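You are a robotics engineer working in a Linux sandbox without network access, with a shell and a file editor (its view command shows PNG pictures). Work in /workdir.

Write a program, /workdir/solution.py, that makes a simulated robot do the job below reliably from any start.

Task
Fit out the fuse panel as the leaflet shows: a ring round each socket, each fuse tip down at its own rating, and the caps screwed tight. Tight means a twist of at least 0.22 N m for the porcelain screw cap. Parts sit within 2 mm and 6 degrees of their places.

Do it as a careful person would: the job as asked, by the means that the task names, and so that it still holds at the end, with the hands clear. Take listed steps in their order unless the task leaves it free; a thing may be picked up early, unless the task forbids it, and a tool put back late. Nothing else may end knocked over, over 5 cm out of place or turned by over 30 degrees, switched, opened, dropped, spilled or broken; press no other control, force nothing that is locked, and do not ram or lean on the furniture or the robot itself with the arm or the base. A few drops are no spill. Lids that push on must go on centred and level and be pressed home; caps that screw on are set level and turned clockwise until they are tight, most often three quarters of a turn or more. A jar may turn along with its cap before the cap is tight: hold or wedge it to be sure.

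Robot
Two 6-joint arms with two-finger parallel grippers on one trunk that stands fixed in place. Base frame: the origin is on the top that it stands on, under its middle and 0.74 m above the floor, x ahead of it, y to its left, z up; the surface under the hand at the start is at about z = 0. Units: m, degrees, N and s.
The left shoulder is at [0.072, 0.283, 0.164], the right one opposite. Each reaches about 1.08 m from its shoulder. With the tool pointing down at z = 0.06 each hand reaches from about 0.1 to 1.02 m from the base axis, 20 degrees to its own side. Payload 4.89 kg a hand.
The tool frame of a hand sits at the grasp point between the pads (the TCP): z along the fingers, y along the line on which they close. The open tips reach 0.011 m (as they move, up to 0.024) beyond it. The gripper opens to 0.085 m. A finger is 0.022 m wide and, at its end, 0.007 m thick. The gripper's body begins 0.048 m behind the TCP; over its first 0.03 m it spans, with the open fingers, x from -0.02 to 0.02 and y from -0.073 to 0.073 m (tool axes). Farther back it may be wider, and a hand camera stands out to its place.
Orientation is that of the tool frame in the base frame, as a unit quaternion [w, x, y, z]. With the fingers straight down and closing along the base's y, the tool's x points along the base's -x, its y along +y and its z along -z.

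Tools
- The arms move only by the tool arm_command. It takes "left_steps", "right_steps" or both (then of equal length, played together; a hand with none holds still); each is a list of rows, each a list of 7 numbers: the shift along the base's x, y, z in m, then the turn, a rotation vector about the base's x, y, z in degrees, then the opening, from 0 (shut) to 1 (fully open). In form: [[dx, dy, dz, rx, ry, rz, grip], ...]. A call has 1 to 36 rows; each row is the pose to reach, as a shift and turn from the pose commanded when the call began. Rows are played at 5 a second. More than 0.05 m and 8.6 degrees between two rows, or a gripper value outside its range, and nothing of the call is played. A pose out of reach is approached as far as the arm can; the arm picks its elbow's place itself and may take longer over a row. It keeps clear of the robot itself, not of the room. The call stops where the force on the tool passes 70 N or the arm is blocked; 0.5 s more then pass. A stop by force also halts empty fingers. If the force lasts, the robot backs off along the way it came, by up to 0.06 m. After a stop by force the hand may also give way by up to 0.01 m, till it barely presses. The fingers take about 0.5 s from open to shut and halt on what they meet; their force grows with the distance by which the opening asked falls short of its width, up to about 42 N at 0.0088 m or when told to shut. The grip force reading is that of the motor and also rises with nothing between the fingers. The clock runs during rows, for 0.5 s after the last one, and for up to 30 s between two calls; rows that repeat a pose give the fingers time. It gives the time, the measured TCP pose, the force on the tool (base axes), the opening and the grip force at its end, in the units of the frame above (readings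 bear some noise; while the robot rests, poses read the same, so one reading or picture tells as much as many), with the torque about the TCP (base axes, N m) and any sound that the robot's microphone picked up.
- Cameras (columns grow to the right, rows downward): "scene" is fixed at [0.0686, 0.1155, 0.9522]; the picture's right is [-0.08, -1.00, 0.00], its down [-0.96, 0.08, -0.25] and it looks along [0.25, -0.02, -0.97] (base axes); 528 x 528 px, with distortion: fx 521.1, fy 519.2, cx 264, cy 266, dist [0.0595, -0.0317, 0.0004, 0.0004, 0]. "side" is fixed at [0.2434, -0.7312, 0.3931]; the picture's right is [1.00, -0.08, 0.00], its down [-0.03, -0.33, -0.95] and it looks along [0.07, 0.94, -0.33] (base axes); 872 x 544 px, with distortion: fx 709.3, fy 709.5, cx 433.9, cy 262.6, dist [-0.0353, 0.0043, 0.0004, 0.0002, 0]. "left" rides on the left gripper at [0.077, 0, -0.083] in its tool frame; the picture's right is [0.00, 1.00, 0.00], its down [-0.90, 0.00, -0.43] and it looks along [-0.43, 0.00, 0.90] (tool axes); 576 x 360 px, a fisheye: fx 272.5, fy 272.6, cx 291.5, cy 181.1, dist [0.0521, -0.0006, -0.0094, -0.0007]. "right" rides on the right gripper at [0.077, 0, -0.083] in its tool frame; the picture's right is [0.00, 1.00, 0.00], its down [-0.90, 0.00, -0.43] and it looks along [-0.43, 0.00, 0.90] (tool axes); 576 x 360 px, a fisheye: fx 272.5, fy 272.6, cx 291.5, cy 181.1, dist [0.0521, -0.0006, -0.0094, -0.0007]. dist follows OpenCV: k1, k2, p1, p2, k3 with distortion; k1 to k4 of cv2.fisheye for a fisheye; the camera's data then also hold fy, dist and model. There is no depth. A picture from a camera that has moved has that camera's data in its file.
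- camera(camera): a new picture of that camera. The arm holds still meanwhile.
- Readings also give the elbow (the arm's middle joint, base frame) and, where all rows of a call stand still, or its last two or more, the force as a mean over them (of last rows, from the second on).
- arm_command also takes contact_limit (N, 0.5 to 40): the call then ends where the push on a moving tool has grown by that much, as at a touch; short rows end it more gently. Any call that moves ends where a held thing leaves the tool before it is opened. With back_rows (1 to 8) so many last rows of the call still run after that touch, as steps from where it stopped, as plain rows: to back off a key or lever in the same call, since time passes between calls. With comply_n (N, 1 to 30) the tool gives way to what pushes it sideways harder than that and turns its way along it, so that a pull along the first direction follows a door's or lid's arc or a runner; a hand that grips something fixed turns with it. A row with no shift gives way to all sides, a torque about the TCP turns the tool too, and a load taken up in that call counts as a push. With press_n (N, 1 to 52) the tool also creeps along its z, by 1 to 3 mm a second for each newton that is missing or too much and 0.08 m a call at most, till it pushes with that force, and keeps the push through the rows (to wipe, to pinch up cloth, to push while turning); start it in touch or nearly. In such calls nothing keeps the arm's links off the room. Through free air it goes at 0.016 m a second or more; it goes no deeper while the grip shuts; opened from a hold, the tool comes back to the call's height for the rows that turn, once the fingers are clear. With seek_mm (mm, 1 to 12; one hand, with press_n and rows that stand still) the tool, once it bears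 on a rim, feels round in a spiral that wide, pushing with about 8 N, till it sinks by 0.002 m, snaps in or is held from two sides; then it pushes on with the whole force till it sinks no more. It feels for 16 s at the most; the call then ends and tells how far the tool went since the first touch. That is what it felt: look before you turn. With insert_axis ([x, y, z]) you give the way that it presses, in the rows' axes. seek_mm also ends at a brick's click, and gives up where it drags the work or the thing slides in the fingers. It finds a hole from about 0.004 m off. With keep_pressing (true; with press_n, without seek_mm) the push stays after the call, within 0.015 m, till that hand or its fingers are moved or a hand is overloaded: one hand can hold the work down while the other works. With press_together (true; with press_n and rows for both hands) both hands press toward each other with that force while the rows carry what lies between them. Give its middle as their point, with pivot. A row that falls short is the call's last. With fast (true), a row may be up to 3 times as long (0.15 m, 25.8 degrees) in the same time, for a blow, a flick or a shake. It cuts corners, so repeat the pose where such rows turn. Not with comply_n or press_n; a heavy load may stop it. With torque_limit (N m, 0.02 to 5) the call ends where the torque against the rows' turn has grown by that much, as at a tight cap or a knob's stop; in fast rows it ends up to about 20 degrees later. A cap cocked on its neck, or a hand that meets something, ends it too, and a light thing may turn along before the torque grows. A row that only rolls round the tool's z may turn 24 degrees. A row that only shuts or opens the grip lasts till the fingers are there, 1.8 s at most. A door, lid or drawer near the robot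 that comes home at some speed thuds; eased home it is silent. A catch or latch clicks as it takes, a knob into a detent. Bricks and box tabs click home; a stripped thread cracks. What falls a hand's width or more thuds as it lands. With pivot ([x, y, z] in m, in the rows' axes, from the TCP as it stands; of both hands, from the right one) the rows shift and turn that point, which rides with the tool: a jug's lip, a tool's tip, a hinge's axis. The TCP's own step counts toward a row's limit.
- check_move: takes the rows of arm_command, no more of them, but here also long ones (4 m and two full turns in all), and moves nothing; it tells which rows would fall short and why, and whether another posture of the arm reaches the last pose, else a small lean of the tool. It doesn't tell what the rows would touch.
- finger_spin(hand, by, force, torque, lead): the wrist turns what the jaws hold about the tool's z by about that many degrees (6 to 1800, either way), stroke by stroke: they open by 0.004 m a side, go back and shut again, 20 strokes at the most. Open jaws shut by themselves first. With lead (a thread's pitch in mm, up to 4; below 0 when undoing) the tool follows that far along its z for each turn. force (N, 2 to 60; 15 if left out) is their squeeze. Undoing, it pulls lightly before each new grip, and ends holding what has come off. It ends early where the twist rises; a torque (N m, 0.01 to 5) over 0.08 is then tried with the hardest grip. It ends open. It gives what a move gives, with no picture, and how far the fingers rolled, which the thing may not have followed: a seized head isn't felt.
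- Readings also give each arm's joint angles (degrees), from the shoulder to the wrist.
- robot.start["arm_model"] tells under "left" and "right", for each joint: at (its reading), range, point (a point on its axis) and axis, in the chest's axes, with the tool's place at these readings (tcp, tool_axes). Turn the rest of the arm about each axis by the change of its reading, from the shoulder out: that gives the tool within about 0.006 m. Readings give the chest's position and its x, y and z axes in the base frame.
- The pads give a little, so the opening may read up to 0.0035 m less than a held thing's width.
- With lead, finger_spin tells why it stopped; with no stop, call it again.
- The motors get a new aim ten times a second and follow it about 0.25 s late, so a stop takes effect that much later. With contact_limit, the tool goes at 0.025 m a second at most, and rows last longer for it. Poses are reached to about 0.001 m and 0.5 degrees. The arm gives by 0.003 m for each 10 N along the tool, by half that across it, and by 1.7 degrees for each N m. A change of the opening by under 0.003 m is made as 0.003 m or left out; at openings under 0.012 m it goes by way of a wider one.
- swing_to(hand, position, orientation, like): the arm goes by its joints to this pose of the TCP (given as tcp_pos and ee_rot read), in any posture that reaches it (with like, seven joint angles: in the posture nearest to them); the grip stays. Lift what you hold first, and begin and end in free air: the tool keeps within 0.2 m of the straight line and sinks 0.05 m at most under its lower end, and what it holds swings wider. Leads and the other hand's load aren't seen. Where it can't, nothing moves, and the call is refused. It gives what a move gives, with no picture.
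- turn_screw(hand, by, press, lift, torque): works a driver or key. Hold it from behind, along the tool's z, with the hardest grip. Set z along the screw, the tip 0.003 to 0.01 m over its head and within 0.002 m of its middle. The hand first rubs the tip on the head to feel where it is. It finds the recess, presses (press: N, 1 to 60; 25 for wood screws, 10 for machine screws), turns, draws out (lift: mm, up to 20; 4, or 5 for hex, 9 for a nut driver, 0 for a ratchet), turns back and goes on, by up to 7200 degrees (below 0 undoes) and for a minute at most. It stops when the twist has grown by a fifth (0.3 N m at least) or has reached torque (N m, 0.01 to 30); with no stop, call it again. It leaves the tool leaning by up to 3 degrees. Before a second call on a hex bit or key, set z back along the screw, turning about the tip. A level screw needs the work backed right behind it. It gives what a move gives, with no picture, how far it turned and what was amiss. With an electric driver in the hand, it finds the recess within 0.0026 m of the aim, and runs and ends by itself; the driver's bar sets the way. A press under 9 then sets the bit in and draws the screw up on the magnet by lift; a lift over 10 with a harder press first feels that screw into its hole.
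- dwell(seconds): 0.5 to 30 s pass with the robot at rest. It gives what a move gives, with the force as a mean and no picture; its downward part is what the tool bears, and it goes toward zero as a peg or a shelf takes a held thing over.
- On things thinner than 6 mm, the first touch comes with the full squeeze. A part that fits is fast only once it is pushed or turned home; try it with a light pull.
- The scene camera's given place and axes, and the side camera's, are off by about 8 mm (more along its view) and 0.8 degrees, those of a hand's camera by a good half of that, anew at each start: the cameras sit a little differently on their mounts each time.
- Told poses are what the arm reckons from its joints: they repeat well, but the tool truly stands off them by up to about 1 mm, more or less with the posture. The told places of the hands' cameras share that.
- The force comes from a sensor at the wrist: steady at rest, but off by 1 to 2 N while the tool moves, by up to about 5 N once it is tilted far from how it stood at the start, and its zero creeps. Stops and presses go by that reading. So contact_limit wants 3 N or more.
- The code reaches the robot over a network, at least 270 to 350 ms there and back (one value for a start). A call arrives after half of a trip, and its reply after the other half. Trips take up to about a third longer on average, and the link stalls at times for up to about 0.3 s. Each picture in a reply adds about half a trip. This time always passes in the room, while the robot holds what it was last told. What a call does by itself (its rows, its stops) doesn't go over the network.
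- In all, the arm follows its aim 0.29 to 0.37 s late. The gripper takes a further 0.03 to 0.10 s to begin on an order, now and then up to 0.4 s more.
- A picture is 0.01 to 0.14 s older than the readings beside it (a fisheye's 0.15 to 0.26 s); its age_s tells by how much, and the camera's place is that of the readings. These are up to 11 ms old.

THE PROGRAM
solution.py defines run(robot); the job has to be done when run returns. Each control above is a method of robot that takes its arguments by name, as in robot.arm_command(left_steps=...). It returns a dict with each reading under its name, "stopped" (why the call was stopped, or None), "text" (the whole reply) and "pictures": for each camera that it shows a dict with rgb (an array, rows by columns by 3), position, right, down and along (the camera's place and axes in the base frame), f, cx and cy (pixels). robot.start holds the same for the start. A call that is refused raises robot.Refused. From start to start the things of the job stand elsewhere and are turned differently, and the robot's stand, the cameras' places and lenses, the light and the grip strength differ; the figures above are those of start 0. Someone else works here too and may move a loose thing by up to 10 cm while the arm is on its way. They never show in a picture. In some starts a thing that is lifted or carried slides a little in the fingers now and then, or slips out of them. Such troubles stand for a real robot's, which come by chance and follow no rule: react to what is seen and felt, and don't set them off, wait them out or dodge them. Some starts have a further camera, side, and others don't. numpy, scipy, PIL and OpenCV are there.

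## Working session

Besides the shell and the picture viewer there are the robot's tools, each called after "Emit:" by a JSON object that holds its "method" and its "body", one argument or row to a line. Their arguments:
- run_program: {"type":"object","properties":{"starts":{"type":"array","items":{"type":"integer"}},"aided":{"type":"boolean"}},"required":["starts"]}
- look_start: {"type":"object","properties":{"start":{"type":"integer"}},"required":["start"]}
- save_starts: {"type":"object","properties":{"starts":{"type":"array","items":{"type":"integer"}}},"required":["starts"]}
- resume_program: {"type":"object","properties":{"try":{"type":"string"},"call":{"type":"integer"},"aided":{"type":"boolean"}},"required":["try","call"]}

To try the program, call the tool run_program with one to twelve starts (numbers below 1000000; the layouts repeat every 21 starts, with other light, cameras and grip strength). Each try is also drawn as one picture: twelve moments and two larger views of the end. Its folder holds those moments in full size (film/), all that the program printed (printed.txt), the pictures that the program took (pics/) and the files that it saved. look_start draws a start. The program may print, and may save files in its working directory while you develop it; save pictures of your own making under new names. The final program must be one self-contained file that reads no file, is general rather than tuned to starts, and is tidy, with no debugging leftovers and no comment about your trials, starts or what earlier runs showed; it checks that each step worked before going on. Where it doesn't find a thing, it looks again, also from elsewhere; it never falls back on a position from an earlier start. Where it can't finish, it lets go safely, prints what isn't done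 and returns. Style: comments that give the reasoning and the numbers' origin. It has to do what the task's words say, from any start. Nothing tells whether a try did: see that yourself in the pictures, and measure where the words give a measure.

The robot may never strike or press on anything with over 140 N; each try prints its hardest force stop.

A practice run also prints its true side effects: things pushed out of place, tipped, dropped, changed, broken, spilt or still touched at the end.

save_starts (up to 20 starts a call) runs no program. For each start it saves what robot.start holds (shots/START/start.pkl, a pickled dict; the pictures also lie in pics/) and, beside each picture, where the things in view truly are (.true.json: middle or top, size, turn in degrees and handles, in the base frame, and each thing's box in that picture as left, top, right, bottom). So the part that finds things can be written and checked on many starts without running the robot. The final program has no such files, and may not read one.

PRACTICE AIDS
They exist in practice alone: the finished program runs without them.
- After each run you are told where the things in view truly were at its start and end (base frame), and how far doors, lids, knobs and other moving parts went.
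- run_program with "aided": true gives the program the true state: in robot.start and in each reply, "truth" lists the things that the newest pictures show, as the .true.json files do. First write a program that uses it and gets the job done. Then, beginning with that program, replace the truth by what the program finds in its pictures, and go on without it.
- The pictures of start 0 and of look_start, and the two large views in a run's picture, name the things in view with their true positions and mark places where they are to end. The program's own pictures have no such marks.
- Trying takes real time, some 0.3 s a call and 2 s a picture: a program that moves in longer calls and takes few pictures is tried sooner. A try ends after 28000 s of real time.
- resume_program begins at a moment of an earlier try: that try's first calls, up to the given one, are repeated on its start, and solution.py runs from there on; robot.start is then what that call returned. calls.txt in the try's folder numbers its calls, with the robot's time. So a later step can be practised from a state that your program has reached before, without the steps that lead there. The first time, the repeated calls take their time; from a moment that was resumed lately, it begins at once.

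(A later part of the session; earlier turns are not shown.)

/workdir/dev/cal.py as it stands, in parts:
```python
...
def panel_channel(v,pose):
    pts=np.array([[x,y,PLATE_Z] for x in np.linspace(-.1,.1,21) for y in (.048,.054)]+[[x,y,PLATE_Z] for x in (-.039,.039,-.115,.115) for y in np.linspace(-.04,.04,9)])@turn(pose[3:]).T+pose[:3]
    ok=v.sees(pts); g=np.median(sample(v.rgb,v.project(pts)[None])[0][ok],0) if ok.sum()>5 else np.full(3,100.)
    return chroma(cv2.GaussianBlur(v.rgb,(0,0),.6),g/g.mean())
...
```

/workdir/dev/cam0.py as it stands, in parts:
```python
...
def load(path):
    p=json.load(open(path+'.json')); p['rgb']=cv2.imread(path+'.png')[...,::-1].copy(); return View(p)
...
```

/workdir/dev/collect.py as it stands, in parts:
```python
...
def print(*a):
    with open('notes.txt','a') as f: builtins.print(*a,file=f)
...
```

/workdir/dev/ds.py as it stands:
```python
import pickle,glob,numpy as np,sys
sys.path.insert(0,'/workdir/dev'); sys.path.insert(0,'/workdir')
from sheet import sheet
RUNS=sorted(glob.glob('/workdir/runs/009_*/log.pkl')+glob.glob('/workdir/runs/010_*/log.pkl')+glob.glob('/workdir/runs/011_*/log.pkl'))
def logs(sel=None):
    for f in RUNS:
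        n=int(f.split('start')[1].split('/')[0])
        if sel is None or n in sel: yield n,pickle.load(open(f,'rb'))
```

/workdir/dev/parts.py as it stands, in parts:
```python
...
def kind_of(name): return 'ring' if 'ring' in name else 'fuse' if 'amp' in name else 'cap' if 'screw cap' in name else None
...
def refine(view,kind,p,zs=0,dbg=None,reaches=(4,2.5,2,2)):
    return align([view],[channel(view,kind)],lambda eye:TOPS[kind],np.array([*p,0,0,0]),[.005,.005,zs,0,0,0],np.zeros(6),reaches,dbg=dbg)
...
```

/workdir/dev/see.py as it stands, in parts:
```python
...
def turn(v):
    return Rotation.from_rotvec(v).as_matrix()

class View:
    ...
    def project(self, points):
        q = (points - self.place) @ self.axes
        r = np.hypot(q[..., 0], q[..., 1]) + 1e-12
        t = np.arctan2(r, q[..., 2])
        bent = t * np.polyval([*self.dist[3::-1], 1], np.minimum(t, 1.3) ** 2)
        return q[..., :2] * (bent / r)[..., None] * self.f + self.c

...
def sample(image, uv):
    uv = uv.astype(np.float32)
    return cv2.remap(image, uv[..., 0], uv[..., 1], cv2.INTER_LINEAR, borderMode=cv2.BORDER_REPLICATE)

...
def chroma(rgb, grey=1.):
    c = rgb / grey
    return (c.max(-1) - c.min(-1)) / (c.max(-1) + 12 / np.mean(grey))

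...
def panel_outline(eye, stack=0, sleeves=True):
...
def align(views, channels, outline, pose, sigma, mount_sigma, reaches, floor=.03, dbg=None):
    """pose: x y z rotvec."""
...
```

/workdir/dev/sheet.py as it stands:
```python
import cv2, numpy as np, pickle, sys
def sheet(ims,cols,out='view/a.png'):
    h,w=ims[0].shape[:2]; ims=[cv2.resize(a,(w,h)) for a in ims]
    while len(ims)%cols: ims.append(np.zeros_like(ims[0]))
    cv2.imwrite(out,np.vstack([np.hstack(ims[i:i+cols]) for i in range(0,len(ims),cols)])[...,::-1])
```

```bash
cd /workdir && for f in runs/011_*/notes.txt; do grep -A3 "screw cap grip" $f | grep -E "down|done" | paste - - | sed 's/  */ /g' | awk -v f=${f:14:2} '{print f,$0}'; done | sed 's/True//; s/down//; s/done//' | awk '{ if ($0 !~ /0.072\], 0\)/) print }'; grep -h -E "stroke|tight" runs/00[5-9]*/printed.txt runs/00[5-9]*/notes.txt runs/010*/notes.txt 2>/dev/null | head -24
```

```text
45   [ 0. -0.5 0.6] [-0.2 0.8 -0.2]  ([0.206, 0.051, 0.074], 0)	  ([0.206, 0.051, 0.071], 0) 291.1
46   [ 0.4 -0.5 1.5] [ 1.4 0.6 -1.1]  ([0.209, -0.001, 0.074], 0)	  ([0.209, 0.0, 0.071], 0) 276.5
47   [ 0.1 -0.4 1.2] [-0.5 0.3 0. ]  ([0.205, -0.068, 0.074], 0)	  ([0.205, -0.068, 0.071], 0) 278.2
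48   [-0.3 -0. 1.7] [-0.6 0.9 -0.3]  ([0.344, 0.025, 0.074], 1)	  ([0.343, 0.026, 0.071], 0) 267.6
49   [0.1 0.2 0.6] [-0.6 0.3 -0.4]  ([0.292, 0.041, 0.074], 0)	  ([0.292, 0.041, 0.071], 0) 276.0
51   [ 0.2 -0. 2. ] [-0.5 0.4 1.2]  ([0.343, -0.043, 0.074], 0)	  ([0.343, -0.042, 0.071], 0) 274.9
53   [ 0.6 -0.5 1.2] [-0.8 0. 0.3]  ([0.206, -0.067, 0.074], 0)	  ([0.206, -0.067, 0.071], 0) 221.9
53   [0.4 0.3 2.5] [-0.6 0.7 0.7]  ([0.273, -0.028, 0.074], 0)	  ([0.273, -0.028, 0.071], 0) 249.1
53   [-0. 0.3 -0.7] [ 0.1 0.9 -4.6]  ([0.341, 0.011, 0.074], 0)	  ([0.341, 0.012, 0.071], 0) 276.3
54   [-0.1 0.5 -0.1] [ 0.1 2.2 -0.8]  ([0.187, -0.002, 0.075], 0)	  ([0.187, -0.001, 0.071], 0) 235.2
54   [-0.5 0.3 1.6] [-0.2 1.5 1.1]  ([0.343, 0.006, 0.074], 1)	  ([0.343, 0.006, 0.071], 0) 289.0
56   [-0.3 0. 0.8] [-2.5 0.8 0. ]  ([0.277, -0.026, 0.074], 0)	  ([0.277, -0.025, 0.071], 0) 245.9
56   [-0.7 -0.3 1.5] [-1.9 0. -0.6]  ([0.273, -0.103, 0.074], 0)	  ([0.272, -0.103, 0.071], 0) 272.1
58   [ 0.1 0.2 -0.4] [0.1 0.2 0.6]  ([0.357, 0.058, 0.074], 0)	  ([0.357, 0.059, 0.071], 0) 228.6
58   [0. 0.2 2.3] [0.6 0.2 1.6]  ([0.281, 0.041, 0.074], 1)	  ([0.28, 0.042, 0.071], 0) 256.0
59   [0.1 0.5 1.7] [0.1 1.6 0.8]  ([0.293, -0.014, 0.074], 1)	  ([0.293, -0.014, 0.071], 0) 251.6
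   stroke 312 3.9 [-6.2 -2.9  1.7] [-0.16  0.16  0.05] False
   stroke 632 8.4 [-6.5 -3.   3.2] [-0.04  0.09  0.05] False
   stroke 952 13.2 [-9.8  1.5  6.4] [-0.09  0.23  0.05] False
   stroke 1272 17.4 [-7.  -3.9  2.4] [ 0.27 -0.07  0.04] False
   stroke 1317 19.1 [-0.7  1.4 -0.7] [-0.08 -0.06 -0.15] True
   tight [0.27, 0.28, 0.5] 19.2
   stroke 312 2.8 [-4.  -2.9  4. ] [-0.14  0.11  0.05] False
   stroke 632 7.4 [-3.7 -2.   4.6] [-0.09  0.11  0.05] False
   stroke 953 12.5 [-3.6 -1.   4.1] [-0.12  0.02  0.04] False
   stroke 1089 15.7 [ 0.  -0.7 -0.7] [-0.06 -0.06 -0.17] True
   tight [0.06, 0.37, 0.51] 15.9
   stroke 312 0.1 [0.6 1.6 3.7] [-0.23 -0.05  0.05] False
   stroke 632 3.7 [6.9 5.7 0.4] [-0.02 -0.21  0.03] False
   stroke 951 7.2 [5.6 9.1 2.6] [-0.34 -0.03  0.04] False
   stroke 1267 11.3 [ 7.6 10.3  3.7] [-0.31 -0.11  0.03] False
   stroke 1398 13.5 [ 0.   2.6 -0.5] [-0.2   0.08 -0.11] True
   tight [0.3, 0.36, 0.25, 0.41] 13.6
```

```bash
cd /workdir && cat > /tmp/a.py <<'E'
import sys; sys.path.insert(0,'dev')
from cal import *
from parts import *
np.set_printoptions(precision=2,suppress=True,linewidth=170)
C=pickle.load(open('dev/cal.pkl','rb'))
R={}; ims=[]
for n,L in logs():
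    for i,e in enumerate(L):
        if not e['tag'].startswith(('over','done')): continue
        x0=C[n,e['side']]; v=View(e['pic'],e['pos'],e['R'],e['gap'],x0[6:12]); k=kind_of(e['tag'])
        x,fr,m=align([v],[panel_channel(v,x0[:6])],lambda eye:panel_outline(eye,2,False),x0[:6],[.003,.003,0,0,0,.03],np.zeros(6),(5,3,2))
        u=((e['pos']-x0[:3])@turn(x0[3:6]))[0]; S=np.array([round(u/.078)*.078,0,0]); s0=x0[:3]+turn(x0[3:6])@S; s1=x[:3]+turn(x[3:6])@S
        R.setdefault(e['tag'][:4]+k,[]).append([*((s1-s0)@v.tool)[:2]*1000,np.degrees(x[5]-x0[5]),fr,m])
        if e['tag'][:4]=='done':
            top=dict(ring=.052,fuse=.066,cap=.092)[k]
            if k=='ring':
                a=np.radians(np.arange(-50,51,10)); d=(v.place-s1)[:2]; a+=np.arctan2(d[1],d[0]); o=np.stack([np.cos(a),np.sin(a),0*a],1)
                ch=chroma(v.rgb); f=lambda r,z,sg=1:np.median(sample(ch,v.project(s1+sg*o*r+[0,0,z])[None]))
                R.setdefault('ringcheck',[]).append([f(.0155,.040),f(.0135,.048,-1),f(.020,.052),f(.020,.052,-1)])
            else:
                y,fr,m=refine(v,k,s1+[0,0,top],reaches=(6,3,2)); yz=refine(v,k,y[:3],.01)[0]
                R.setdefault('seat'+k,[]).append([*((y[:3]-s1)@v.tool)[:2]*1000,(yz[2]-top)*1000,fr])
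            if n in(47,51,10) and i in(9,19,24,34,44,45,54,55) : ims.append(e['pic']['rgb'][60:300,168:408])
for k,a in R.items(): a=np.array(a); print(k,len(a),'mean',a.mean(0),'sd',a.std(0),'min',a.min(0),'max',a.max(0))
sheet(ims[:18],6)
E
python /tmp/a.py
```

```text
overring 57 mean [-0.05 -0.04  0.02  0.82 97.91] sd [0.27 0.33 0.07 0.06 8.7 ] min [-0.58 -0.78 -0.13  0.59 80.  ] max [  0.75   0.92   0.2    0.91 114.  ]
donering 57 mean [ -0.02  -0.09   0.     0.83 120.02] sd [ 0.29  0.33  0.05  0.06 14.6 ] min [-0.69 -0.9  -0.19  0.72 95.  ] max [  0.59   0.69   0.09   0.93 160.  ]
ringcheck 57 mean [0.08 0.62 0.08 0.09] sd [0.04 0.05 0.04 0.04] min [0.01 0.5  0.   0.01] max [0.21 0.72 0.21 0.16]
overfuse 57 mean [ -0.1   -0.15   0.     0.85 106.35] sd [ 0.27  0.32  0.06  0.04 13.67] min [-0.96 -0.73 -0.17  0.77 85.  ] max [  0.46   0.81   0.14   0.91 140.  ]
donefuse 57 mean [-0.01 -0.11 -0.02  0.88 94.86] sd [ 0.25  0.32  0.08  0.04 12.62] min [-0.56 -0.64 -0.19  0.74 74.  ] max [  0.63   0.79   0.14   0.94 110.  ]
seatfuse 57 mean [-0.02  0.08  0.76  1.  ] sd [0.42 0.35 1.44 0.  ] min [-1.07 -0.71 -2.03  1.  ] max [1.05 0.86 3.8  1.  ]
overcap 55 mean [ -0.13   0.15  -0.04   0.77 151.64] sd [ 0.41  0.39  0.13  0.1  38.84] min [-1.05 -0.77 -0.51  0.58 85.  ] max [  0.98   0.95   0.23   0.9  206.  ]
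donecap 55 mean [  0.15   0.23  -0.02   0.8  132.87] sd [ 0.44  0.44  0.14  0.1  38.6 ] min [-1.11 -1.   -0.48  0.57 77.  ] max [  0.96   1.51   0.22   0.94 210.  ]
seatcap 55 mean [ 0.03 -0.16 -0.38  0.94] sd [0.8  0.46 1.16 0.2 ] min [-3.11 -1.01 -3.9   0.11] max [1.24 2.38 1.61 1.  ]
```

View /workdir/view/a.png

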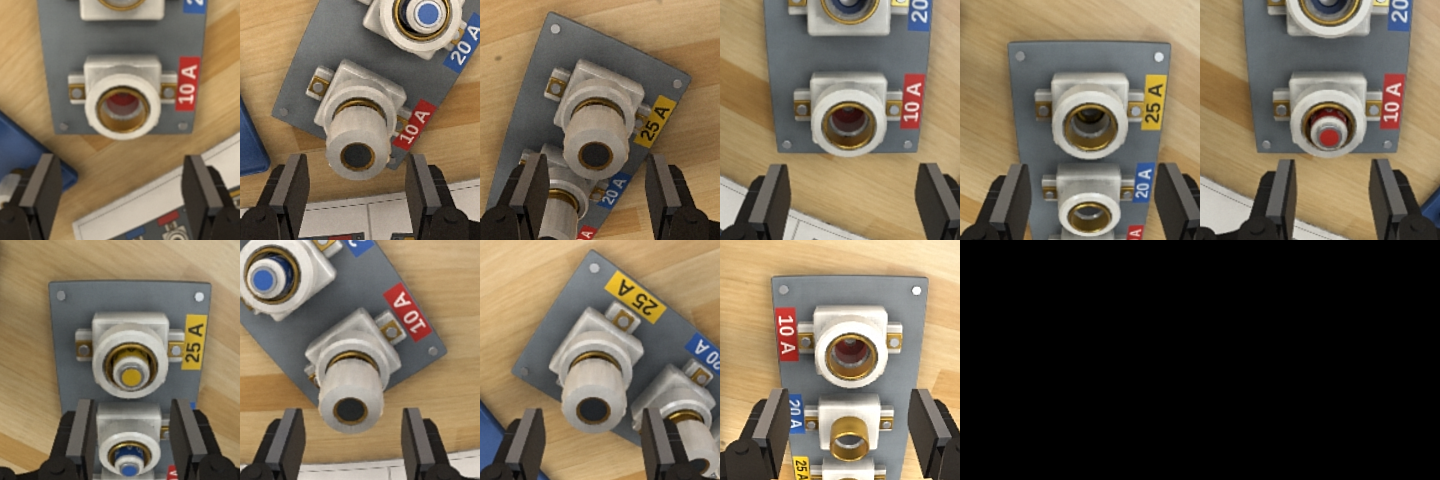

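```bash
cd /workdir && cat > dev/p1_vision.py <<'E'
"""Fit out the fuse panel in the leaflet's order: three rings, three fuses, three caps.

All finding is done with the hand cameras. One arm works at a time while the other is
folded away: an arm can't reach down close to its own base, so parts are fetched by the
arm of the far side. Lengths are in m. Angles of the hand are in degrees, those inside
the picture fits in radians.
"""
import copy
from dataclasses import dataclass

import cv2
import numpy as np
from scipy.spatial.transform import Rotation

UP = np.array([0., 0., 1.])
DOWN = np.diag([-1., 1., -1.])  # the tool's axes with the fingers down, closing along y

# The panel as measured in close pictures, in its own frame: x along the row of sockets,
# the labels on the -y side, z from the bench up.
PLATE, PLATE_Z, PLATE_FOOT = np.array([.125, .060]), .009, .0035  # half size, upper and lower edge
SOCKET_X = np.array([-.078, 0., .078])
LABEL, LABEL_Y, LABEL_Z = np.array([.023, .008]), -.0498, .010
BLOCK_Z = .032                     # top of the porcelain block, on which the ring rests
SLEEVE_R, SLEEVE_Z = .0158, .054   # the threaded brass sleeve
TRAY_FLOOR, TRAY_RIM = .004, .011
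RATINGS = {'red': '10 A', 'blue': '20 A', 'yellow': '25 A'}  # same colour on label and fuse


@dataclass(frozen=True)
class Kind:
    name: str
    radius: float
    height: float
    opening: float  # 6 to 9 mm of room on either side of the part
    tips: float     # how far the fingertips reach beyond the TCP when they hold it
    depth: float    # how far down the part's side the fingertips go
    seat: float     # height of the part's top once it is set in its socket


RING = Kind('ring', .024, .020, .060, .0216, .014, .052)
FUSE = Kind('fuse', .0107, .050, .040, .0245, .018, .066)
CAP = Kind('cap', .0174, .042, .050, .0234, .024, .093)
CAP_HOME, PITCH = .084, .003  # a cap's top comes down three turns of its thread


@dataclass(eq=False)
class Part:
    kind: Kind
    top: np.ndarray     # middle of its top face
    colour: str = None  # of a fuse
    by_tray: bool = False


class Trouble(Exception):
    """A step went wrong; it may be worth another try."""


# ------------------------------------------------------------------ pictures

def turn(rotvec):
    return Rotation.from_rotvec(rotvec).as_matrix()


def apart(a, b):
    return float(np.hypot(a[0] - b[0], a[1] - b[1]))


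def picture_axes(picture):
    u, _, v = np.linalg.svd(np.array([picture[k] for k in ('right', 'down', 'along')], float).T)
    return u @ v


class View:
    """A hand camera's picture and the pose that it was taken from.

    The camera's place is worked out from the TCP, so that it is rigid with the fingers;
    its told place wanders by a millimetre against them with the arm's posture. `nominal`
    is the camera's told pose in the tool frame, `mount` the shift and turn from that.
    """

    def __init__(self, picture, tcp, gap, nominal, mount):
        self.rgb = cv2.GaussianBlur(picture['rgb'].astype(np.float32), (0, 0), .6)
        self.f = np.array([picture['f'], picture.get('fy', picture['f'])])
        self.c = np.array([picture['cx'], picture['cy']])
        self.bend = [*picture['dist'][3::-1], 1]
        self.tcp, self.gap = tcp, gap
        self.told_axes = picture_axes(picture)
        self.tool = self.told_axes @ nominal[1].T
        self.told_place = tcp + self.tool @ nominal[0]
        self.set_mount(mount)

    def set_mount(self, mount):
        self.mount = np.array(mount)
        self.place = self.told_place + self.told_axes @ mount[:3]
        self.axes = self.told_axes @ turn(mount[3:])

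    def in_hand(self):
        """The same view in the hand's frame: from the TCP, with z up when the fingers point down."""
        view, frame = copy.copy(self), self.tool @ DOWN
        view.told_place, view.told_axes = (self.told_place - self.tcp) @ frame, frame.T @ self.told_axes
        view.tcp, view.tool = np.zeros(3), DOWN
        view.set_mount(self.mount)
        return view

    def project(self, points):
        q = (points - self.place) @ self.axes
        r = np.hypot(q[..., 0], q[..., 1]) + 1e-12
        angle = np.arctan2(r, q[..., 2])
        bent = angle * np.polyval(self.bend, np.minimum(angle, 1.3) ** 2)
        return q[..., :2] * (bent / r)[..., None] * self.f + self.c

    def sees(self, points):
        """Which points lie within the fisheye's circle and aren't hidden by the gripper."""
        uv = self.project(points)
        seen = (uv > 3).all(-1) & (uv < np.array(self.rgb.shape[1::-1]) - 4).all(-1)
        seen &= np.linalg.norm((uv - self.c) / self.f, axis=-1) < 1.08
        eye = (self.place - self.tcp) @ self.tool
        ray = (points - self.place) @ self.tool
        for face in (.013, -.013):  # the fingers' front and back; they thicken toward the body
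            share = (face - eye[0]) / np.minimum(ray[..., 0], -1e-9)
            hit = eye + ray * share[..., None]
            out, z = np.abs(hit[..., 1]) - self.gap / 2, hit[..., 2]
            finger = (z < .027) & (out > -.002) & (out < .012 + 1.2 * np.maximum(0, .005 - z))
            seen &= ~((share < 1) & (finger | (z < -.035)))
        return seen

    def slant(self, points):
        """Degrees between the line of sight and the vertical."""
        ray = points - self.place
        return np.degrees(np.arctan2(np.hypot(ray[..., 0], ray[..., 1]), -ray[..., 2]))

    def colours(self, points):
        """The colours at those of the points that are in sight."""
        return sample(self.rgb, self.project(points)[None])[0][self.sees(points)]

    def from_above(self, z, step):
        """The picture redrawn on the level plane at z: colours, where they count, and the points."""
        height = self.place[2] - z
        middle = self.place + .3 * height * self.axes[:, 2]
        span = np.arange(-1.3 * height, 1.3 * height, step)
        x, y = np.meshgrid(middle[0] + span, middle[1] + span)
        points = np.stack([x, y, np.full_like(x, z)], -1)
        return sample(self.rgb, self.project(points)), self.sees(points), points


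def sample(image, uv):
    uv = uv.astype(np.float32)
    return cv2.remap(image, uv[..., 0], uv[..., 1], cv2.INTER_LINEAR, borderMode=cv2.BORDER_REPLICATE)


def chroma(rgb):
    """Under 0.2 on porcelain, steel and the plate, 0.3 to 0.8 on wood, trays, brass and labels."""
    return (rgb.max(-1) - rgb.min(-1)) / (rgb.max(-1) + 12)


def paleness(rgb):
    """High only where it is bright and colourless; a logarithm, so exposure drops out of differences."""
    return .3 * np.log(np.maximum(2 * rgb.min(-1) - rgb.max(-1), 0) + 40)


def is_blue(rgb):
    return (rgb[..., 2] > 1.25 * rgb[..., 0]) & (rgb[..., 2] > rgb[..., 1])


def colour_name(colours):
    """Red, blue or yellow, going by the more vivid half of the colours (the rest may be lettering)."""
    if len(colours) == 0:
        return None
    r, g, b = np.median(colours[np.argsort(-chroma(colours))[:len(colours) // 2 + 1]], 0)
    return 'blue' if b > max(r, g) else 'red' if g - b < .35 * (r - b) else 'yellow'


# ------------------------------------------------------------------ fitting outlines

def circle(r, z, n=48, middle=(0, 0)):
    """Points of an edge, and their outward directions."""
    a = np.arange(n) * 2 * np.pi / n
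    out = np.stack([np.cos(a), np.sin(a), np.zeros(n)], -1)
    return out * r + [*middle, z], out


def arc(r, z, side, width=.45):
    """The piece of a circle on the camera's side of the hand (side 1) or on the far one (-1)."""
    points, out = circle(r, z, 64)
    keep = -side * out[:, 0] > width
    return points[keep], out[keep]


def box(half, z, step, middle=(0, 0)):
    points, outs = [], []
    for axis in (0, 1):
        along = np.linspace(-1, 1, int(2 * half[1 - axis] / step)) * (half[1 - axis] - step * .7)
        for side in (-1, 1):
            out = np.zeros((len(along), 3))
            out[:, axis] = side
            points.append(out * half[axis] + [*middle, z] + np.outer(along, np.eye(3)[1 - axis]))
            outs.append(out)
    return np.vstack(points), np.vstack(outs)


def hole(edge):
    return edge[0], -edge[1]


def silhouette(edge, foot, eye):
    """Where an upright wall faces the eye, its outline is its foot and not its top."""
    points, out = edge[0].copy(), edge[1]
    points[((eye - points) * out).sum(1) > 0, 2] = foot
    return points, out


def outline(*edges):
    """Rows of point, outward direction, sign of the step in the picture going out, and group."""
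    return np.vstack([np.column_stack([*edge, np.tile([sign, group], (len(edge[0]), 1))])
                      for edge, sign, group in edges])


def panel_outline(eye, sleeves):
    edges = [(silhouette(box(PLATE, PLATE_Z, .006), PLATE_FOOT, eye), 1, 0)]
    for x in SOCKET_X:
        edges.append((box(LABEL, LABEL_Z, .003, (x, LABEL_Y)), -1, 1))
        if sleeves:
            edges.append((silhouette(circle(SLEEVE_R, SLEEVE_Z, 32, (x, 0)), BLOCK_Z, eye), -1, 2))
    rows = outline(*edges)
    # Leave out what the sockets hide: each is a stack of boxes (height, half sizes).
    points, hidden = rows[:, :3], np.zeros(len(rows), bool)
    for z, hx, hy in ((.018, .014, .041), (.020, .026, .026), (.032, .026, .026), (.053, .023, .023)):
        q = points + (eye - points) * ((z - points[:, 2]) / (eye[2] - points[:, 2]))[:, None]
        hidden |= (np.abs(q[:, :1] - SOCKET_X).min(1) < hx) & (np.abs(q[:, 1]) < hy)
    return rows[~hidden | (rows[:, 7] == 2)]


# Edges of each part, from the middle of its top, as measured in close pictures: the ring's
# top face, the fuse's coloured disc, the cap's brass bezel round its sunken window.
TOP_EDGES = {
    RING: outline((circle(.0240, -.0008), -1, 0), (hole(circle(.0163, -.0002)), -1, 0)),
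    FUSE: outline((circle(.0053, 0, 32), -1, 0)),
    CAP: outline((circle(.0086, 0, 32), -1, 0), (hole(circle(.0064, -.0011, 32)), -1, 0)),
}
# In the hand, lower edges show how a part leans: the ring's silhouette, the fuse's band.
HELD_EDGES = {
    RING: outline((arc(.0240, -.018, 1), 0, 0), (hole(arc(.0165, -.0005, 1)), 0, 0),
                  (hole(arc(.0165, -.0182, -1, .75)), 0, 0), (arc(.0233, -.0006, -1), 0, 0)),
    FUSE: outline((circle(.0053, 0, 32), -1, 0), (hole(arc(.0106, -.0078, 1)), -1, 0),
                  (arc(.0106, -.0243, 1), -1, 0)),
    CAP: TOP_EDGES[CAP],
}


def find_edges(channel, uv, normal, sign, reach):
    """For each point: how many pixels along its normal the steepest step lies, and whether there is one."""
    steps = np.arange(-reach - 1, reach + 1.01, .25)
    line = uv[:, None] + normal[:, None] * steps[:, None]
    along = (normal[:, ::-1] * [1, -1])[:, None]
    profile = sum(sample(channel, line + k * along) for k in (-1, 0, 1)) / 3
    slope = profile[:, 8:] - profile[:, :-8]
    # A picture with all three colours stands for edges that may step either way.
    slope = 2 * np.linalg.norm(slope, axis=2) if slope.ndim == 3 else slope * sign[:, None]
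    best, peak = slope.argmax(1), slope.max(1)
    near = np.abs(np.arange(slope.shape[1]) - best[:, None]) <= 5
    weight = np.maximum(slope - .7 * peak[:, None], 0) * near + 1e-12
    found = (peak > .03) & (best > 0) & (best < slope.shape[1] - 1)
    return (weight * steps[4:-4]).sum(1) / weight.sum(1), found


def align(views, channels, edges, pose, leeway, reaches, mount_leeway=(0,) * 6):
    """Lay an outline onto the edges in the pictures by robust least squares.

    `edges(eye)` gives the outline for an eye in the thing's frame. `pose` (place and rotation
    vector) and the camera's mount move within their leeway. Blur makes bright or vivid things
    look larger, so each group of edges may also swell by about 0.7 px. The search narrows
    through `reaches` (px). Returns the pose and the share of the outline that sits on an edge.
    """
    start = np.concatenate([pose, views[0].mount, np.zeros(3)])
    leeway = np.concatenate([leeway, mount_leeway, np.full(3, .7)])
    free = np.flatnonzero(leeway)
    x = start.copy()

    def pixels(x, view, points):
        view.set_mount(x[6:12])
        return view.project(points @ turn(x[3:6]).T + x[:3])

    share = 0.
    for reach in reaches:
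        rates, misses, total = [], [], 0
        for view, channel in zip(views, channels):
            view.set_mount(x[6:12])
            rows = edges((view.place - x[:3]) @ turn(x[3:6]))
            rows = rows[view.sees(rows[:, :3] @ turn(x[3:6]).T + x[:3])]
            if len(rows) < 12:
                continue
            points, out, group = rows[:, :3], rows[:, 3:6], 12 + rows[:, 7].astype(int)
            uv = pixels(x, view, points)
            normal = (pixels(x, view, points + 1e-4 * np.cross(UP, out)) - uv)[:, ::-1] * [1, -1]
            normal *= np.sign(((pixels(x, view, points + 1e-4 * out) - uv) * normal).sum(1))[:, None]
            normal /= np.linalg.norm(normal, axis=1, keepdims=True) + 1e-12
            miss, found = find_edges(channel, uv + normal * x[group, None], normal, rows[:, 6], reach)
            rate = np.zeros((len(rows), len(x)))
            rate[np.arange(len(rows)), group] = 1
            for k in free[free < 12]:
                rate[:, k] = ((pixels(x + 1e-5 * np.eye(len(x))[k], view, points) - uv) * normal).sum(1) / 1e-5
            rates.append(rate[found][:, free])
            misses.append(miss[found])
            total += len(rows)
        if total == 0:
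            share = 0.
            break
        rate, miss, step = np.vstack(rates), np.concatenate(misses), np.zeros(len(free))
        for scale in np.geomspace(reach, max(.4, reach / 6), 6):
            weight = 1 / (1 + ((rate @ step - miss) / scale) ** 2) ** 2
            step = np.linalg.solve(rate.T @ (rate * weight[:, None]) + np.diag(leeway[free] ** -2.),
                                   rate.T @ (weight * miss) - (x - start)[free] / leeway[free] ** 2)
        x[free] += step
        share = (np.abs(rate @ step - miss) < .7).sum() / total
    for view in views:
        view.set_mount(x[6:12])
    return x[:6], share


# ------------------------------------------------------------------ the panel

class Panel:
    def __init__(self, pose):
        self.pose = pose
        self.yaw = np.degrees(pose[5])

    def point(self, local):
        return np.asarray(local) @ turn(self.pose[3:]).T + self.pose[:3]

    def socket(self, index, z=0.):
        return self.point([SOCKET_X[index], 0, z])

    def label(self, index, views):
        spots = self.point(box(LABEL * .7, LABEL_Z, .002, (SOCKET_X[index], LABEL_Y))[0])
        return colour_name(np.vstack([view.colours(spots) for view in views]))

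    def hides(self, view, point):
        """Whether the line of sight to a point runs through a socket or what stands in it."""
        return any(apart(point + (view.place - point) * (z - point[2]) / (view.place[2] - point[2]),
                         self.socket(i)) < .022
                   for i in range(3) for z in (SLEEVE_Z, FUSE.seat, CAP_HOME, CAP.seat))

    def channel(self, view):
        """Chroma with the plate's own grey as white point, which takes out the colour cast."""
        grey = view.colours(self.point(box(PLATE - [.009, .007], PLATE_Z, .005)[0]))
        grey = np.median(grey[np.argsort(chroma(grey))[:len(grey) // 2]], 0) + 1 if len(grey) > 10 else np.ones(3)
        return chroma(view.rgb * (grey.mean() / grey).astype(np.float32))

    def fitted(self, views, reaches, sleeves=False, mount_leeway=(0,) * 6):
        """The panel as the views show it, starting from this one, or None."""
        pose, share = align(views, [self.channel(view) for view in views],
                            lambda eye: panel_outline(eye, sleeves), self.pose,
                            [.02, .02, 0, 0, 0, .1], reaches, mount_leeway)
        return Panel(pose) if share > .5 else None  # a true fit has 0.6 to 0.9


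def spot_panel(view):
    """Rough place of the panel: a grey border with colour all round it and three labels in it."""
    step = .0025
    rgb, seen, points = view.from_above(PLATE_Z, step)
    vivid = ((np.clip(cv2.GaussianBlur(chroma(rgb), (0, 0), .7), .1, .45) - .28) * seen).astype(np.float32)
    x, y = np.meshgrid(*[np.arange(-60, 61) * step] * 2)
    best, pose = .1, None  # a panel in full view scores about 0.23
    for yaw in np.radians(np.arange(0, 360, 3)):
        u, v = x * np.cos(yaw) + y * np.sin(yaw), y * np.cos(yaw) - x * np.sin(yaw)
        beyond = np.maximum(np.abs(u) - PLATE[0], np.abs(v) - PLATE[1])
        label = (np.abs(u[..., None] - SOCKET_X).min(-1) < LABEL[0]) & (np.abs(v - LABEL_Y) < LABEL[1])
        border, bench = (-.02 < beyond) & (beyond < 0) & ~label, (0 < beyond) & (beyond < .012)
        pattern = .4 * label / label.sum() + .6 * bench / bench.sum() - border / border.sum()
        score = cv2.filter2D(vivid, -1, pattern.astype(np.float32), borderType=cv2.BORDER_CONSTANT)
        at = np.unravel_index(score.argmax(), score.shape)
        if score[at] > best:
            best, pose = score[at], np.array([*points[at][:2], 0, 0, 0, yaw])
    return None if pose is None else Panel(pose)


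# ------------------------------------------------------------------ the parts

def likeness(kind, rgb, step):
    """How much each spot of a picture from above looks like the middle of such a part's top."""
    def around(image, r):
        return np.stack([cv2.warpAffine(image, np.float32([[1, 0, dx], [0, 1, dy]]), image.shape[::-1],
                                        borderMode=cv2.BORDER_REPLICATE)
                         for dx, dy, _ in circle(r / step, 0, 12)[0]])

    def all_round(contrast, count):  # the weakest of the twelve directions count
        return np.sort(contrast, 0)[:count].mean(0)

    if kind is FUSE:  # a coloured disc in a steel rim
        vivid = chroma(rgb)
        return all_round(around(vivid, .0025) - around(vivid, .008), 4)
    pale = paleness(rgb)
    if kind is RING:  # a pale band, with less pale inside and outside
        top = around(pale, .020)
        return 2 * np.minimum(all_round(top - around(pale, .0135), 6), all_round(top - around(pale, .0275), 6))
    top, window = around(pale, .012), np.minimum(around(pale, .004), around(pale, .0078))
    return 1.5 * np.minimum(all_round(top - window, 4), 2 * all_round(top - around(pale, .021), 6))


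def fit_top(view, kind, top, reaches=(4, 2.5, 2), height_leeway=0):
    """The middle of an upright part's top near the given one, or None."""
    channel = paleness(view.rgb) if kind is RING else chroma(view.rgb)
    pose, share = align([view], [channel], lambda eye: TOP_EDGES[kind], [*top, 0, 0, 0],
                        [.005, .005, height_leeway, 0, 0, 0], reaches)
    return pose[:3] if share > (.75 if kind is FUSE else .5) else None


def face_colours(view, top, r):
    return view.colours(top + np.vstack([circle(r, 0, 12)[0], circle(r / 2, 0, 6)[0]]))


def examine(view, kind, top):
    """The part at a likely spot, or None if it is something else, such as a drawing in the leaflet."""
    floor = [top[0], top[1], 0]
    close = view.colours(circle(kind.radius + .008, TRAY_FLOOR)[0] + floor)
    wide = view.colours(circle(.043, TRAY_FLOOR)[0] + floor)
    if len(close) < 16 or np.mean(chroma(close) > .2) < .45:
        return None  # neither bench nor tray round it
    on_tray = is_blue(close).sum() > .6 * (chroma(close) > .2).sum()
    if kind is FUSE and not on_tray:
        return None  # a fuse stands only in a collar of its tray
    z = kind.height + TRAY_FLOOR * on_tray
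    top = fit_top(view, kind, top + (view.place - top) * (z - top[2]) / (view.place[2] - top[2]))
    face = () if top is None else face_colours(view, top, .003)
    if len(face) == 0:
        return None
    vivid = np.median(chroma(face)) > .35
    if (kind is FUSE and not vivid) or (kind is CAP and vivid):
        return None
    return Part(kind, top, colour_name(face) if kind is FUSE else None, on_tray or is_blue(wide).sum() > 1)


def find_parts(view, panel):
    """The loose parts that stand upright in a view."""
    step, parts = .0015, []
    for kind in (RING, FUSE, CAP):
        rgb, seen, points = view.from_above(kind.height + TRAY_FLOOR, step)
        score = likeness(kind, rgb, step) * (seen & (view.slant(points) < 50))
        # True parts score 0.3 to 0.5, by the factors in likeness().
        for top in points[(score > .18) & (score == cv2.dilate(score, np.ones((15, 15))))]:
            part = None if panel.hides(view, top) else examine(view, kind, top)
            if part and all(apart(part.top, other.top) > .015 for other in parts):
                parts.append(part)
    return parts


def find_held(view, kind, grasp):
    """Where a held part is: its top (x, y, z) in the hand's frame and its lean about y; or None.

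    Depth and lean are measured to about 1 mm and 2 degrees, the place across the line of
    sight to 0.3 mm. So what was measured at the grasp stands unless the picture is clearly
    against it. If the part isn't near there, all ways that it can slide on the pads are tried.
    """
    view, rows = view.in_hand(), HELD_EDGES[kind]
    channel = .3 * np.log(view.rgb + 20) if kind is RING else chroma(view.rgb)

    def fit(guess):
        pose, share = align([view], [channel], lambda eye: rows, [*guess[:3], 0, np.radians(guess[3]), 0],
                            [.003, .0005, .003, 0, .1, 0], (3, 2, 2))
        return share, np.array([pose[0], 0, pose[2], np.degrees(pose[4])])

    def unmoved(pose):
        sight = (grasp[:3] - view.place) / np.linalg.norm(grasp[:3] - view.place)
        shift = pose[:3] - grasp[:3]
        return (np.linalg.norm(np.cross(shift, sight)) < .001 and abs(shift @ sight) < .003
                and abs(pose[3] - grasp[3]) < (5 if kind is CAP else 3))

    share, pose = fit(grasp)
    if share > .55 and unmoved(pose):
        return grasp
    shifts = np.array([[x, 0, z] for x in np.arange(-.015, .0151, .0006) for z in np.arange(-.014, .0081, .002)])
    guesses = []
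    for lean in grasp[3] + np.arange(-36, 37, 3):
        tilt = turn([0, np.radians(lean), 0]).T
        outer, inner = (sample(channel, view.project((rows[:, :3] + k * rows[:, 3:6]) @ tilt + grasp[:3]
                                                     + shifts[:, None])) for k in (.0005, -.0005))
        step = 2 * np.linalg.norm(outer - inner, axis=2) if kind is RING else (outer - inner) * rows[:, 6]
        score = np.minimum(step, .15).mean(1)
        guesses.append((score.max(), [*(grasp[:3] + shifts[score.argmax()]), lean]))
    fits = [(share, pose)] + [fit(guess) for _, guess in sorted(guesses, reverse=True)[:5]]
    share, pose = max(fits, key=lambda f: f[0])
    if share < .5:
        return None
    return grasp if unmoved(pose) else pose


def ring_is_seated(view, socket):
    """A seated ring hides the sleeve's near wall, yet leaves the brass inside it in sight."""
    out = circle(1, 0, 36)[0]
    near = out[out @ (view.place - socket) > .65 * apart(view.place, socket)]
    wall, inside, top = (view.colours(socket + spots + z * UP) for spots, z in
                         ((near * .0155, .040), (near * -.0135, .049), (out * .0205, RING.seat)))
    return (min(len(wall), len(inside), len(top)) > 3 and np.median(chroma(wall)) < .33
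            and np.median(chroma(inside)) > .38 and np.mean(chroma(top) < .33) > .8)


def is_seated(view, kind, top, colour=None):
    """Whether a fuse's or cap's top is at the given place.

    The camera looks at it from about 35 degrees, so one that sits too high shows off centre too.
    """
    seen = fit_top(view, kind, top, (6, 3, 2))
    if seen is None or apart(seen, top) > .002:
        return False
    return colour is None or colour_name(face_colours(view, seen, .003)) == colour
E
cat > dev/t_vis.py <<'E'
import sys,time; sys.path.insert(0,'/workdir/dev')
from ds import *
from p1_vision import *
np.set_printoptions(precision=2,suppress=True,linewidth=170)
MS=(.003,.003,.006,.006,.006,.006)
def kind_of(name): return RING if 'ring' in name else FUSE if 'amp' in name else CAP if 'screw cap' in name else None
COL={'ten':'red','twenty':'blue','twenty-five':'yellow'}
def views(L,side):
    es=[e for e in L if e['side']==side]; e=es[0]; nom=((np.array(e['pic']['position'])-e['pos'])@e['R'],e['R'].T@picture_axes(e['pic']))
    V=[View(e['pic'],e['pos'],e['gap'],nom,np.zeros(6)) for e in es]
    p=spot_panel(V[0]).fitted(V[:4],(20,14,9,6,4,3,3),side=='right',MS)
    for v in V[4:]: v.set_mount(V[0].mount)
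    return es,V,p
if __name__=='__main__':
  S={}; tt=[]
  for n,L in logs():
    for side in('right','left'):
        es,V,p=views(L,side); lab=[p.label(i,V[:4]) for i in range(3)]
        if lab!=['red','blue','yellow']: print(n,lab)
        for i,(e,v) in enumerate(zip(es,V)):
            k=kind_of(e['tag'])
            if e['tag'].startswith(('survey','pre')):
                t0=time.time(); P=find_parts(v,p); tt.append(time.time()-t0)
                T=[(kind_of(t['name']),np.array(t['centre'])+[0,0,t['size'][2]/2],COL.get(t['name'].split()[0])) for t in e['truth'] if kind_of(t['name'])]
                for q in P:
                    m=[t for t in T if t[0] is q.kind and apart(t[1],q.top)<.008 and t[2]==q.colour]
                    if not m: print('FP',n,side,i,q.kind.name,q.top*1000,q.colour)
                    elif abs(m[0][1][2]-q.top[2])>.002: print('Z',n,side,i,q.kind.name,q.top*1000,m[0][1]*1000,round(v.slant(q.top)))
                for t in T:
                    if min(apart(t[1],p.socket(j)) for j in range(3))>.02 and v.slant(t[1])<40 and v.sees(circle(t[0].radius,0)[0]+t[1]).all() and not any(q.kind is t[0] and apart(t[1],q.top)<.008 for q in P): print('MISS',n,side,i,t[0].name,t[1]*1000,round(v.slant(t[1])))
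                if k: tgt=min([q for q in P if q.kind is k],key=lambda q:apart(q.top,e['pos']),default=None)
            if e['tag'].startswith('grip') and tgt: H=v.tool@DOWN; g=np.array([*((tgt.top-v.tcp)@H*[1,0,1]),np.degrees(np.arcsin(H[2,0]))])
            if e['tag'].startswith('over'):
                h=find_held(v,k,g)
                if h is not g: print('HELD',n,side,i,k.name,None if h is None else (h-g)*[1000,1000,1000,1])
                if p.fitted([v],(5,3,2)) is None: print('PANEL',n,side,i)
            if e['tag'].startswith('done'):
                q=p.fitted([v],(5,3,2))
                if q is None: print('PANEL',n,side,i); q=p
                j=min(range(3),key=lambda j:apart(q.socket(j),e['pos']))
                ok=ring_is_seated(v,q.socket(j)) if k is RING else is_seated(v,k,q.socket(j,.066 if k is FUSE else .092),lab[j] if k is FUSE else None)
                if not ok: print('SEAT',n,side,i,k.name)
        if side=='right':
            for v in V[1:4]:
                if ring_is_seated(v,p.socket(1)) or is_seated(v,FUSE,p.socket(1,.066)) or is_seated(v,CAP,p.socket(1,.084)): print('bare socket passes',n)
  print(np.mean(tt),np.max(tt))
E
time python dev/t_vis.py 2>&1 | tail -60
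```

```text
SEAT 20 left 9 cap
SEAT 20 left 14 cap
SEAT 20 left 19 cap
HELD 1 right 27 fuse [ 2.57  0.   -1.71  1.36]
MISS 1 left 0 cap [ 237. -215.   46.] 39
FP 10 right 15 ring [368.97 256.13  24.  ] None
MISS 10 right 15 ring [348. 241.  24.] 21
HELD 2 right 22 fuse [ 2.38  0.   -2.58  1.91]
HELD 2 right 32 fuse [ 2.63  0.   -2.59  2.17]
MISS 2 left 4 cap [ 381. -230.   46.] 36
MISS 8 left 4 cap [ 376. -216.   46.] 35
HELD 8 left 7 cap [-6.72  0.    6.45  2.26]
HELD 8 left 12 cap [-5.23  0.    5.09  1.81]
HELD 8 left 17 cap [-3.22  0.    3.42  2.99]
HELD 45 right 27 fuse [ 2.97  0.   -2.9   2.16]
HELD 47 left 12 cap [-4.3   0.    4.28  0.16]
HELD 48 right 32 fuse [ 1.95  0.   -2.38  0.09]
MISS 49 left 0 cap [ 228. -206.   46.] 36
MISS 49 left 0 cap [ 297. -197.   46.] 38
MISS 49 left 4 cap [ 297. -197.   46.] 22
MISS 49 left 4 cap [ 366. -188.   46.] 32
FP 51 right 10 ring [299.49 265.14  24.  ] None
MISS 54 right 0 cap [ 240. -187.   46.] 36
MISS 54 right 0 cap [ 310. -184.   46.] 39
HELD 54 right 27 fuse [ 2.35  0.   -2.21  2.14]
MISS 54 left 0 cap [ 240. -187.   46.] 35
MISS 54 left 0 cap [ 310. -184.   46.] 38
MISS 54 left 4 cap [ 310. -184.   46.] 22
MISS 54 left 4 cap [ 380. -181.   46.] 33
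MISS 56 left 4 cap [ 302. -231.   46.] 25
MISS 59 left 4 cap [ 301. -240.   46.] 25
HELD 60 left 17 cap [-4.64  0.    5.5   1.86]
0.3266590196032857 1.1972789764404297
real	2m27.186s
user	2m29.194s
sys	0m3.409s
```

```bash
cd /workdir && cat > /tmp/a.py <<'E'
import sys; sys.path.insert(0,'/workdir/dev')
from t_vis import *
import p1_vision as pv
ims=[]
for n,L in logs([49,54,56,8,2]):
    es,V,p=views(L,'left'); v=V[4]
    for t in es[4]['truth']:
        if kind_of(t['name']) is CAP:
            top=np.array(t['centre'])+[0,0,.021]
            rgb,seen,pts=v.from_above(.046,.0015); sc=likeness(CAP,rgb,.0015)[np.linalg.norm(pts-top,axis=-1)<.004].max()
            pose,share=align([v],[chroma(v.rgb)],lambda e:TOP_EDGES[CAP],[*top,0,0,0],[.005,.005,0,0,0,0],(4,2.5,2))
            print(n,top,round(float(sc),2),round(share,2),np.median(chroma(face_colours(v,top,.003))).round(2),examine(v,CAP,top) is not None)
            uv=v.project(top); ims.append(cv2.resize(cv2.getRectSubPix(es[4]['pic']['rgb'],(50,50),(float(uv[0]),float(uv[1]))),(200,200),interpolation=cv2.INTER_CUBIC))
    for e,v in list(zip(es,V))[7:8]:
        ims.append(e['pic']['rgb'][140:320,200:380])
sheet(ims,8)
E
python /tmp/a.py
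```

```text
2 [ 0.24 -0.23  0.05] 0.5 1.0 0.17 True
2 [ 0.31 -0.23  0.05] 0.45 1.0 0.12 True
2 [ 0.38 -0.23  0.05] 0.46 0.73 0.17 True
8 [ 0.24 -0.21  0.05] 0.52 1.0 0.07 True
8 [ 0.31 -0.21  0.05] 0.45 0.92 0.05 True
8 [ 0.38 -0.22  0.05] 0.45 0.5 0.12 False
49 [ 0.23 -0.21  0.05] 0.5 1.0 0.2 True
49 [ 0.3  -0.2   0.05] 0.47 0.38 0.23 False
49 [ 0.37 -0.19  0.05] 0.41 0.48 0.17 False
54 [ 0.24 -0.19  0.05] 0.49 0.72 0.06 True
54 [ 0.31 -0.18  0.05] 0.45 0.5 0.03 False
54 [ 0.38 -0.18  0.05] 0.44 0.5 0.09 False
56 [ 0.23 -0.23  0.05] 0.43 0.61 0.07 True
56 [ 0.3  -0.23  0.05] 0.39 0.5 0.04 False
56 [ 0.37 -0.23  0.05] 0.39 0.69 0.1 True
```

View /workdir/view/a.png

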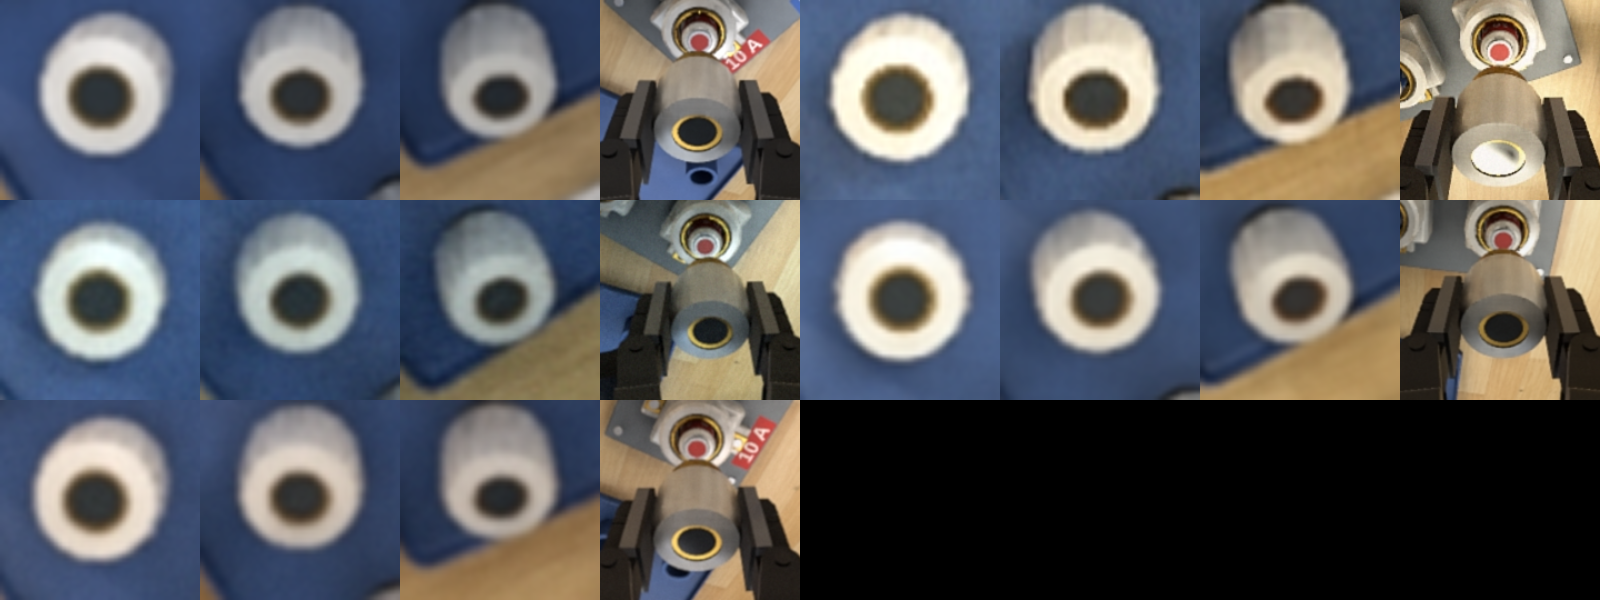

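```bash
cd /workdir && python - <<'E'
s=open('dev/p1_vision.py').read()
s=s.replace("""    CAP: outline((circle(.0086, 0, 32), -1, 0), (hole(circle(.0064, -.0011, 32)), -1, 0)),
""","""    CAP: outline((hole(circle(.0086, 0, 32)), -1, 0)),
""").replace("the cap's brass bezel round its sunken window","the cap's brass bezel round its window")
s=s.replace("""    CAP: TOP_EDGES[CAP],
""","""    CAP: outline((circle(.0086, 0, 32), 0, 0), (arc(.0156, 0, 1), 0, 0), (arc(.0156, 0, -1), 0, 0),
                 (arc(.0165, -.030, 1, .6), 0, 0)),
""")
s=s.replace("channel = paleness(view.rgb) if kind is RING else chroma(view.rgb)","channel = chroma(view.rgb) if kind is FUSE else paleness(view.rgb)")
s=s.replace("channel = .3 * np.log(view.rgb + 20) if kind is RING else chroma(view.rgb)","channel = chroma(view.rgb) if kind is FUSE else .3 * np.log(view.rgb + 20)")
s=s.replace("step = 2 * np.linalg.norm(outer - inner, axis=2) if kind is RING else (outer - inner) * rows[:, 6]","step = (outer - inner) * rows[:, 6] if kind is FUSE else 2 * np.linalg.norm(outer - inner, axis=2)")
s=s.replace("(.75 if kind is FUSE else .5)","(.5 if kind is RING else .7)")
open('dev/p1_vision.py','w').write(s)
E
cat > dev/mkheld.py <<'E'
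import sys; sys.path.insert(0,'/workdir/dev')
from t_vis import *
H=[]
for n,L in logs():
  for side in('right','left'):
    es,V,p=views(L,side)
    for i,(e,v) in enumerate(zip(es,V)):
        k=kind_of(e['tag'])
        if e['tag'].startswith('pre'):
            t=min([t for t in e['truth'] if t['name']==e['tag'][4:]],key=lambda t:apart(t['centre'],e['pos'])); top=fit_top(v,k,np.array(t['centre'])+[0,0,k.height/2]); pre=v
        if e['tag'].startswith('grip') and top is not None: F=v.tool@DOWN; g=np.array([*((top-v.tcp)@F*[1,0,1]),np.degrees(np.arcsin(F[2,0]))]); gv=v
        if e['tag'].startswith('over') and top is not None: H.append((n,i,k.name,g,v,gv,pre,top))
for h in H:
    for v in h[4:7]: v.rgb=v.rgb.astype(np.float16)
pickle.dump(H,open('/tmp/held.pkl','wb'))
E
python dev/mkheld.py; cat > /tmp/a.py <<'E'
import sys; sys.path.insert(0,'/workdir/dev')
from t_vis import *
H=pickle.load(open('/tmp/held.pkl','rb')); ims=[]
for k in (CAP,FUSE,RING):
    acc=[];col=[]
    for n,i,kn,g,v,gv,pre,top in H:
        if kn!=k.name or abs(g[3])>1: continue
        v.rgb=v.rgb.astype(np.float32); h=v.in_hand()
        yy,xx=np.meshgrid(np.arange(-.03,.03,.0001),np.arange(-.045,.03,.0001)); P=np.stack([xx,yy,0*xx],-1)+g[:3]
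        im=sample(.3*np.log(h.rgb+20),h.project(P)); im=cv2.GaussianBlur(im,(0,0),2)
        acc.append(np.minimum(np.sqrt((np.gradient(im,axis=0)**2+np.gradient(im,axis=1)**2).sum(-1))*20,.15))
    a=np.mean(acc,0); im=np.dstack([np.clip(a/.15*255,0,255).astype(np.uint8)]*3)
    rows=HELD_EDGES[k]; W=rows[:,:3]+g[:3]; Q=W+(h.place-W)*((g[2]-W[:,2])/(h.place[2]-W[:,2]))[:,None]-g[:3]
    for q in Q: cv2.circle(im,(int((q[1]+.03)/.0001),int((q[0]+.045)/.0001)),2,(255,0,0),-1)
    ims.append(im); pr=a[:,290:310].mean(1); print(k.name,h.place-g[:3],[(round(j*.1-45,1),round(float(pr[j]),2)) for j in range(5,745) if pr[j]==pr[j-5:j+6].max() and pr[j]>.04])
sheet(ims,3)
E
python /tmp/a.py
```

```text
cap [-0.08  0.01  0.08] [(-44.2, 0.14), (-39.5, 0.12), (-37.8, 0.11), (-32.8, 0.14), (-15.8, 0.1), (-7.5, 0.15), (-4.1, 0.06), (2.7, 0.08), (6.1, 0.14), (8.4, 0.15), (9.1, 0.15), (15.0, 0.12), (19.5, 0.06), (26.0, 0.06), (28.6, 0.06)]
fuse [-0.07  0.    0.09] [(-43.4, 0.14), (-40.2, 0.14), (-37.1, 0.13), (-36.1, 0.12), (-33.0, 0.14), (-31.4, 0.13), (-24.5, 0.13), (-21.3, 0.15), (-18.9, 0.15), (-15.5, 0.15), (-10.5, 0.15), (-9.9, 0.15), (-7.9, 0.14), (-5.8, 0.15), (-5.7, 0.15), (-5.6, 0.15), (-1.4, 0.04), (5.7, 0.15), (7.2, 0.15), (9.8, 0.08), (11.6, 0.09), (15.8, 0.05), (16.8, 0.06), (17.9, 0.06), (19.9, 0.05), (22.5, 0.05), (24.2, 0.05), (25.8, 0.06), (29.4, 0.08)]
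ring [-0.07  0.    0.09] [(-44.2, 0.09), (-42.4, 0.09), (-39.1, 0.13), (-38.2, 0.13), (-36.9, 0.14), (-35.0, 0.13), (-33.1, 0.14), (-24.8, 0.13), (-21.5, 0.08), (-17.1, 0.15), (-14.0, 0.08), (-11.5, 0.08), (-9.7, 0.07), (-7.4, 0.06), (-5.4, 0.05), (-4.2, 0.06), (0.4, 0.12), (15.6, 0.14), (18.1, 0.07), (22.3, 0.13), (28.6, 0.06), (29.3, 0.06)]
```

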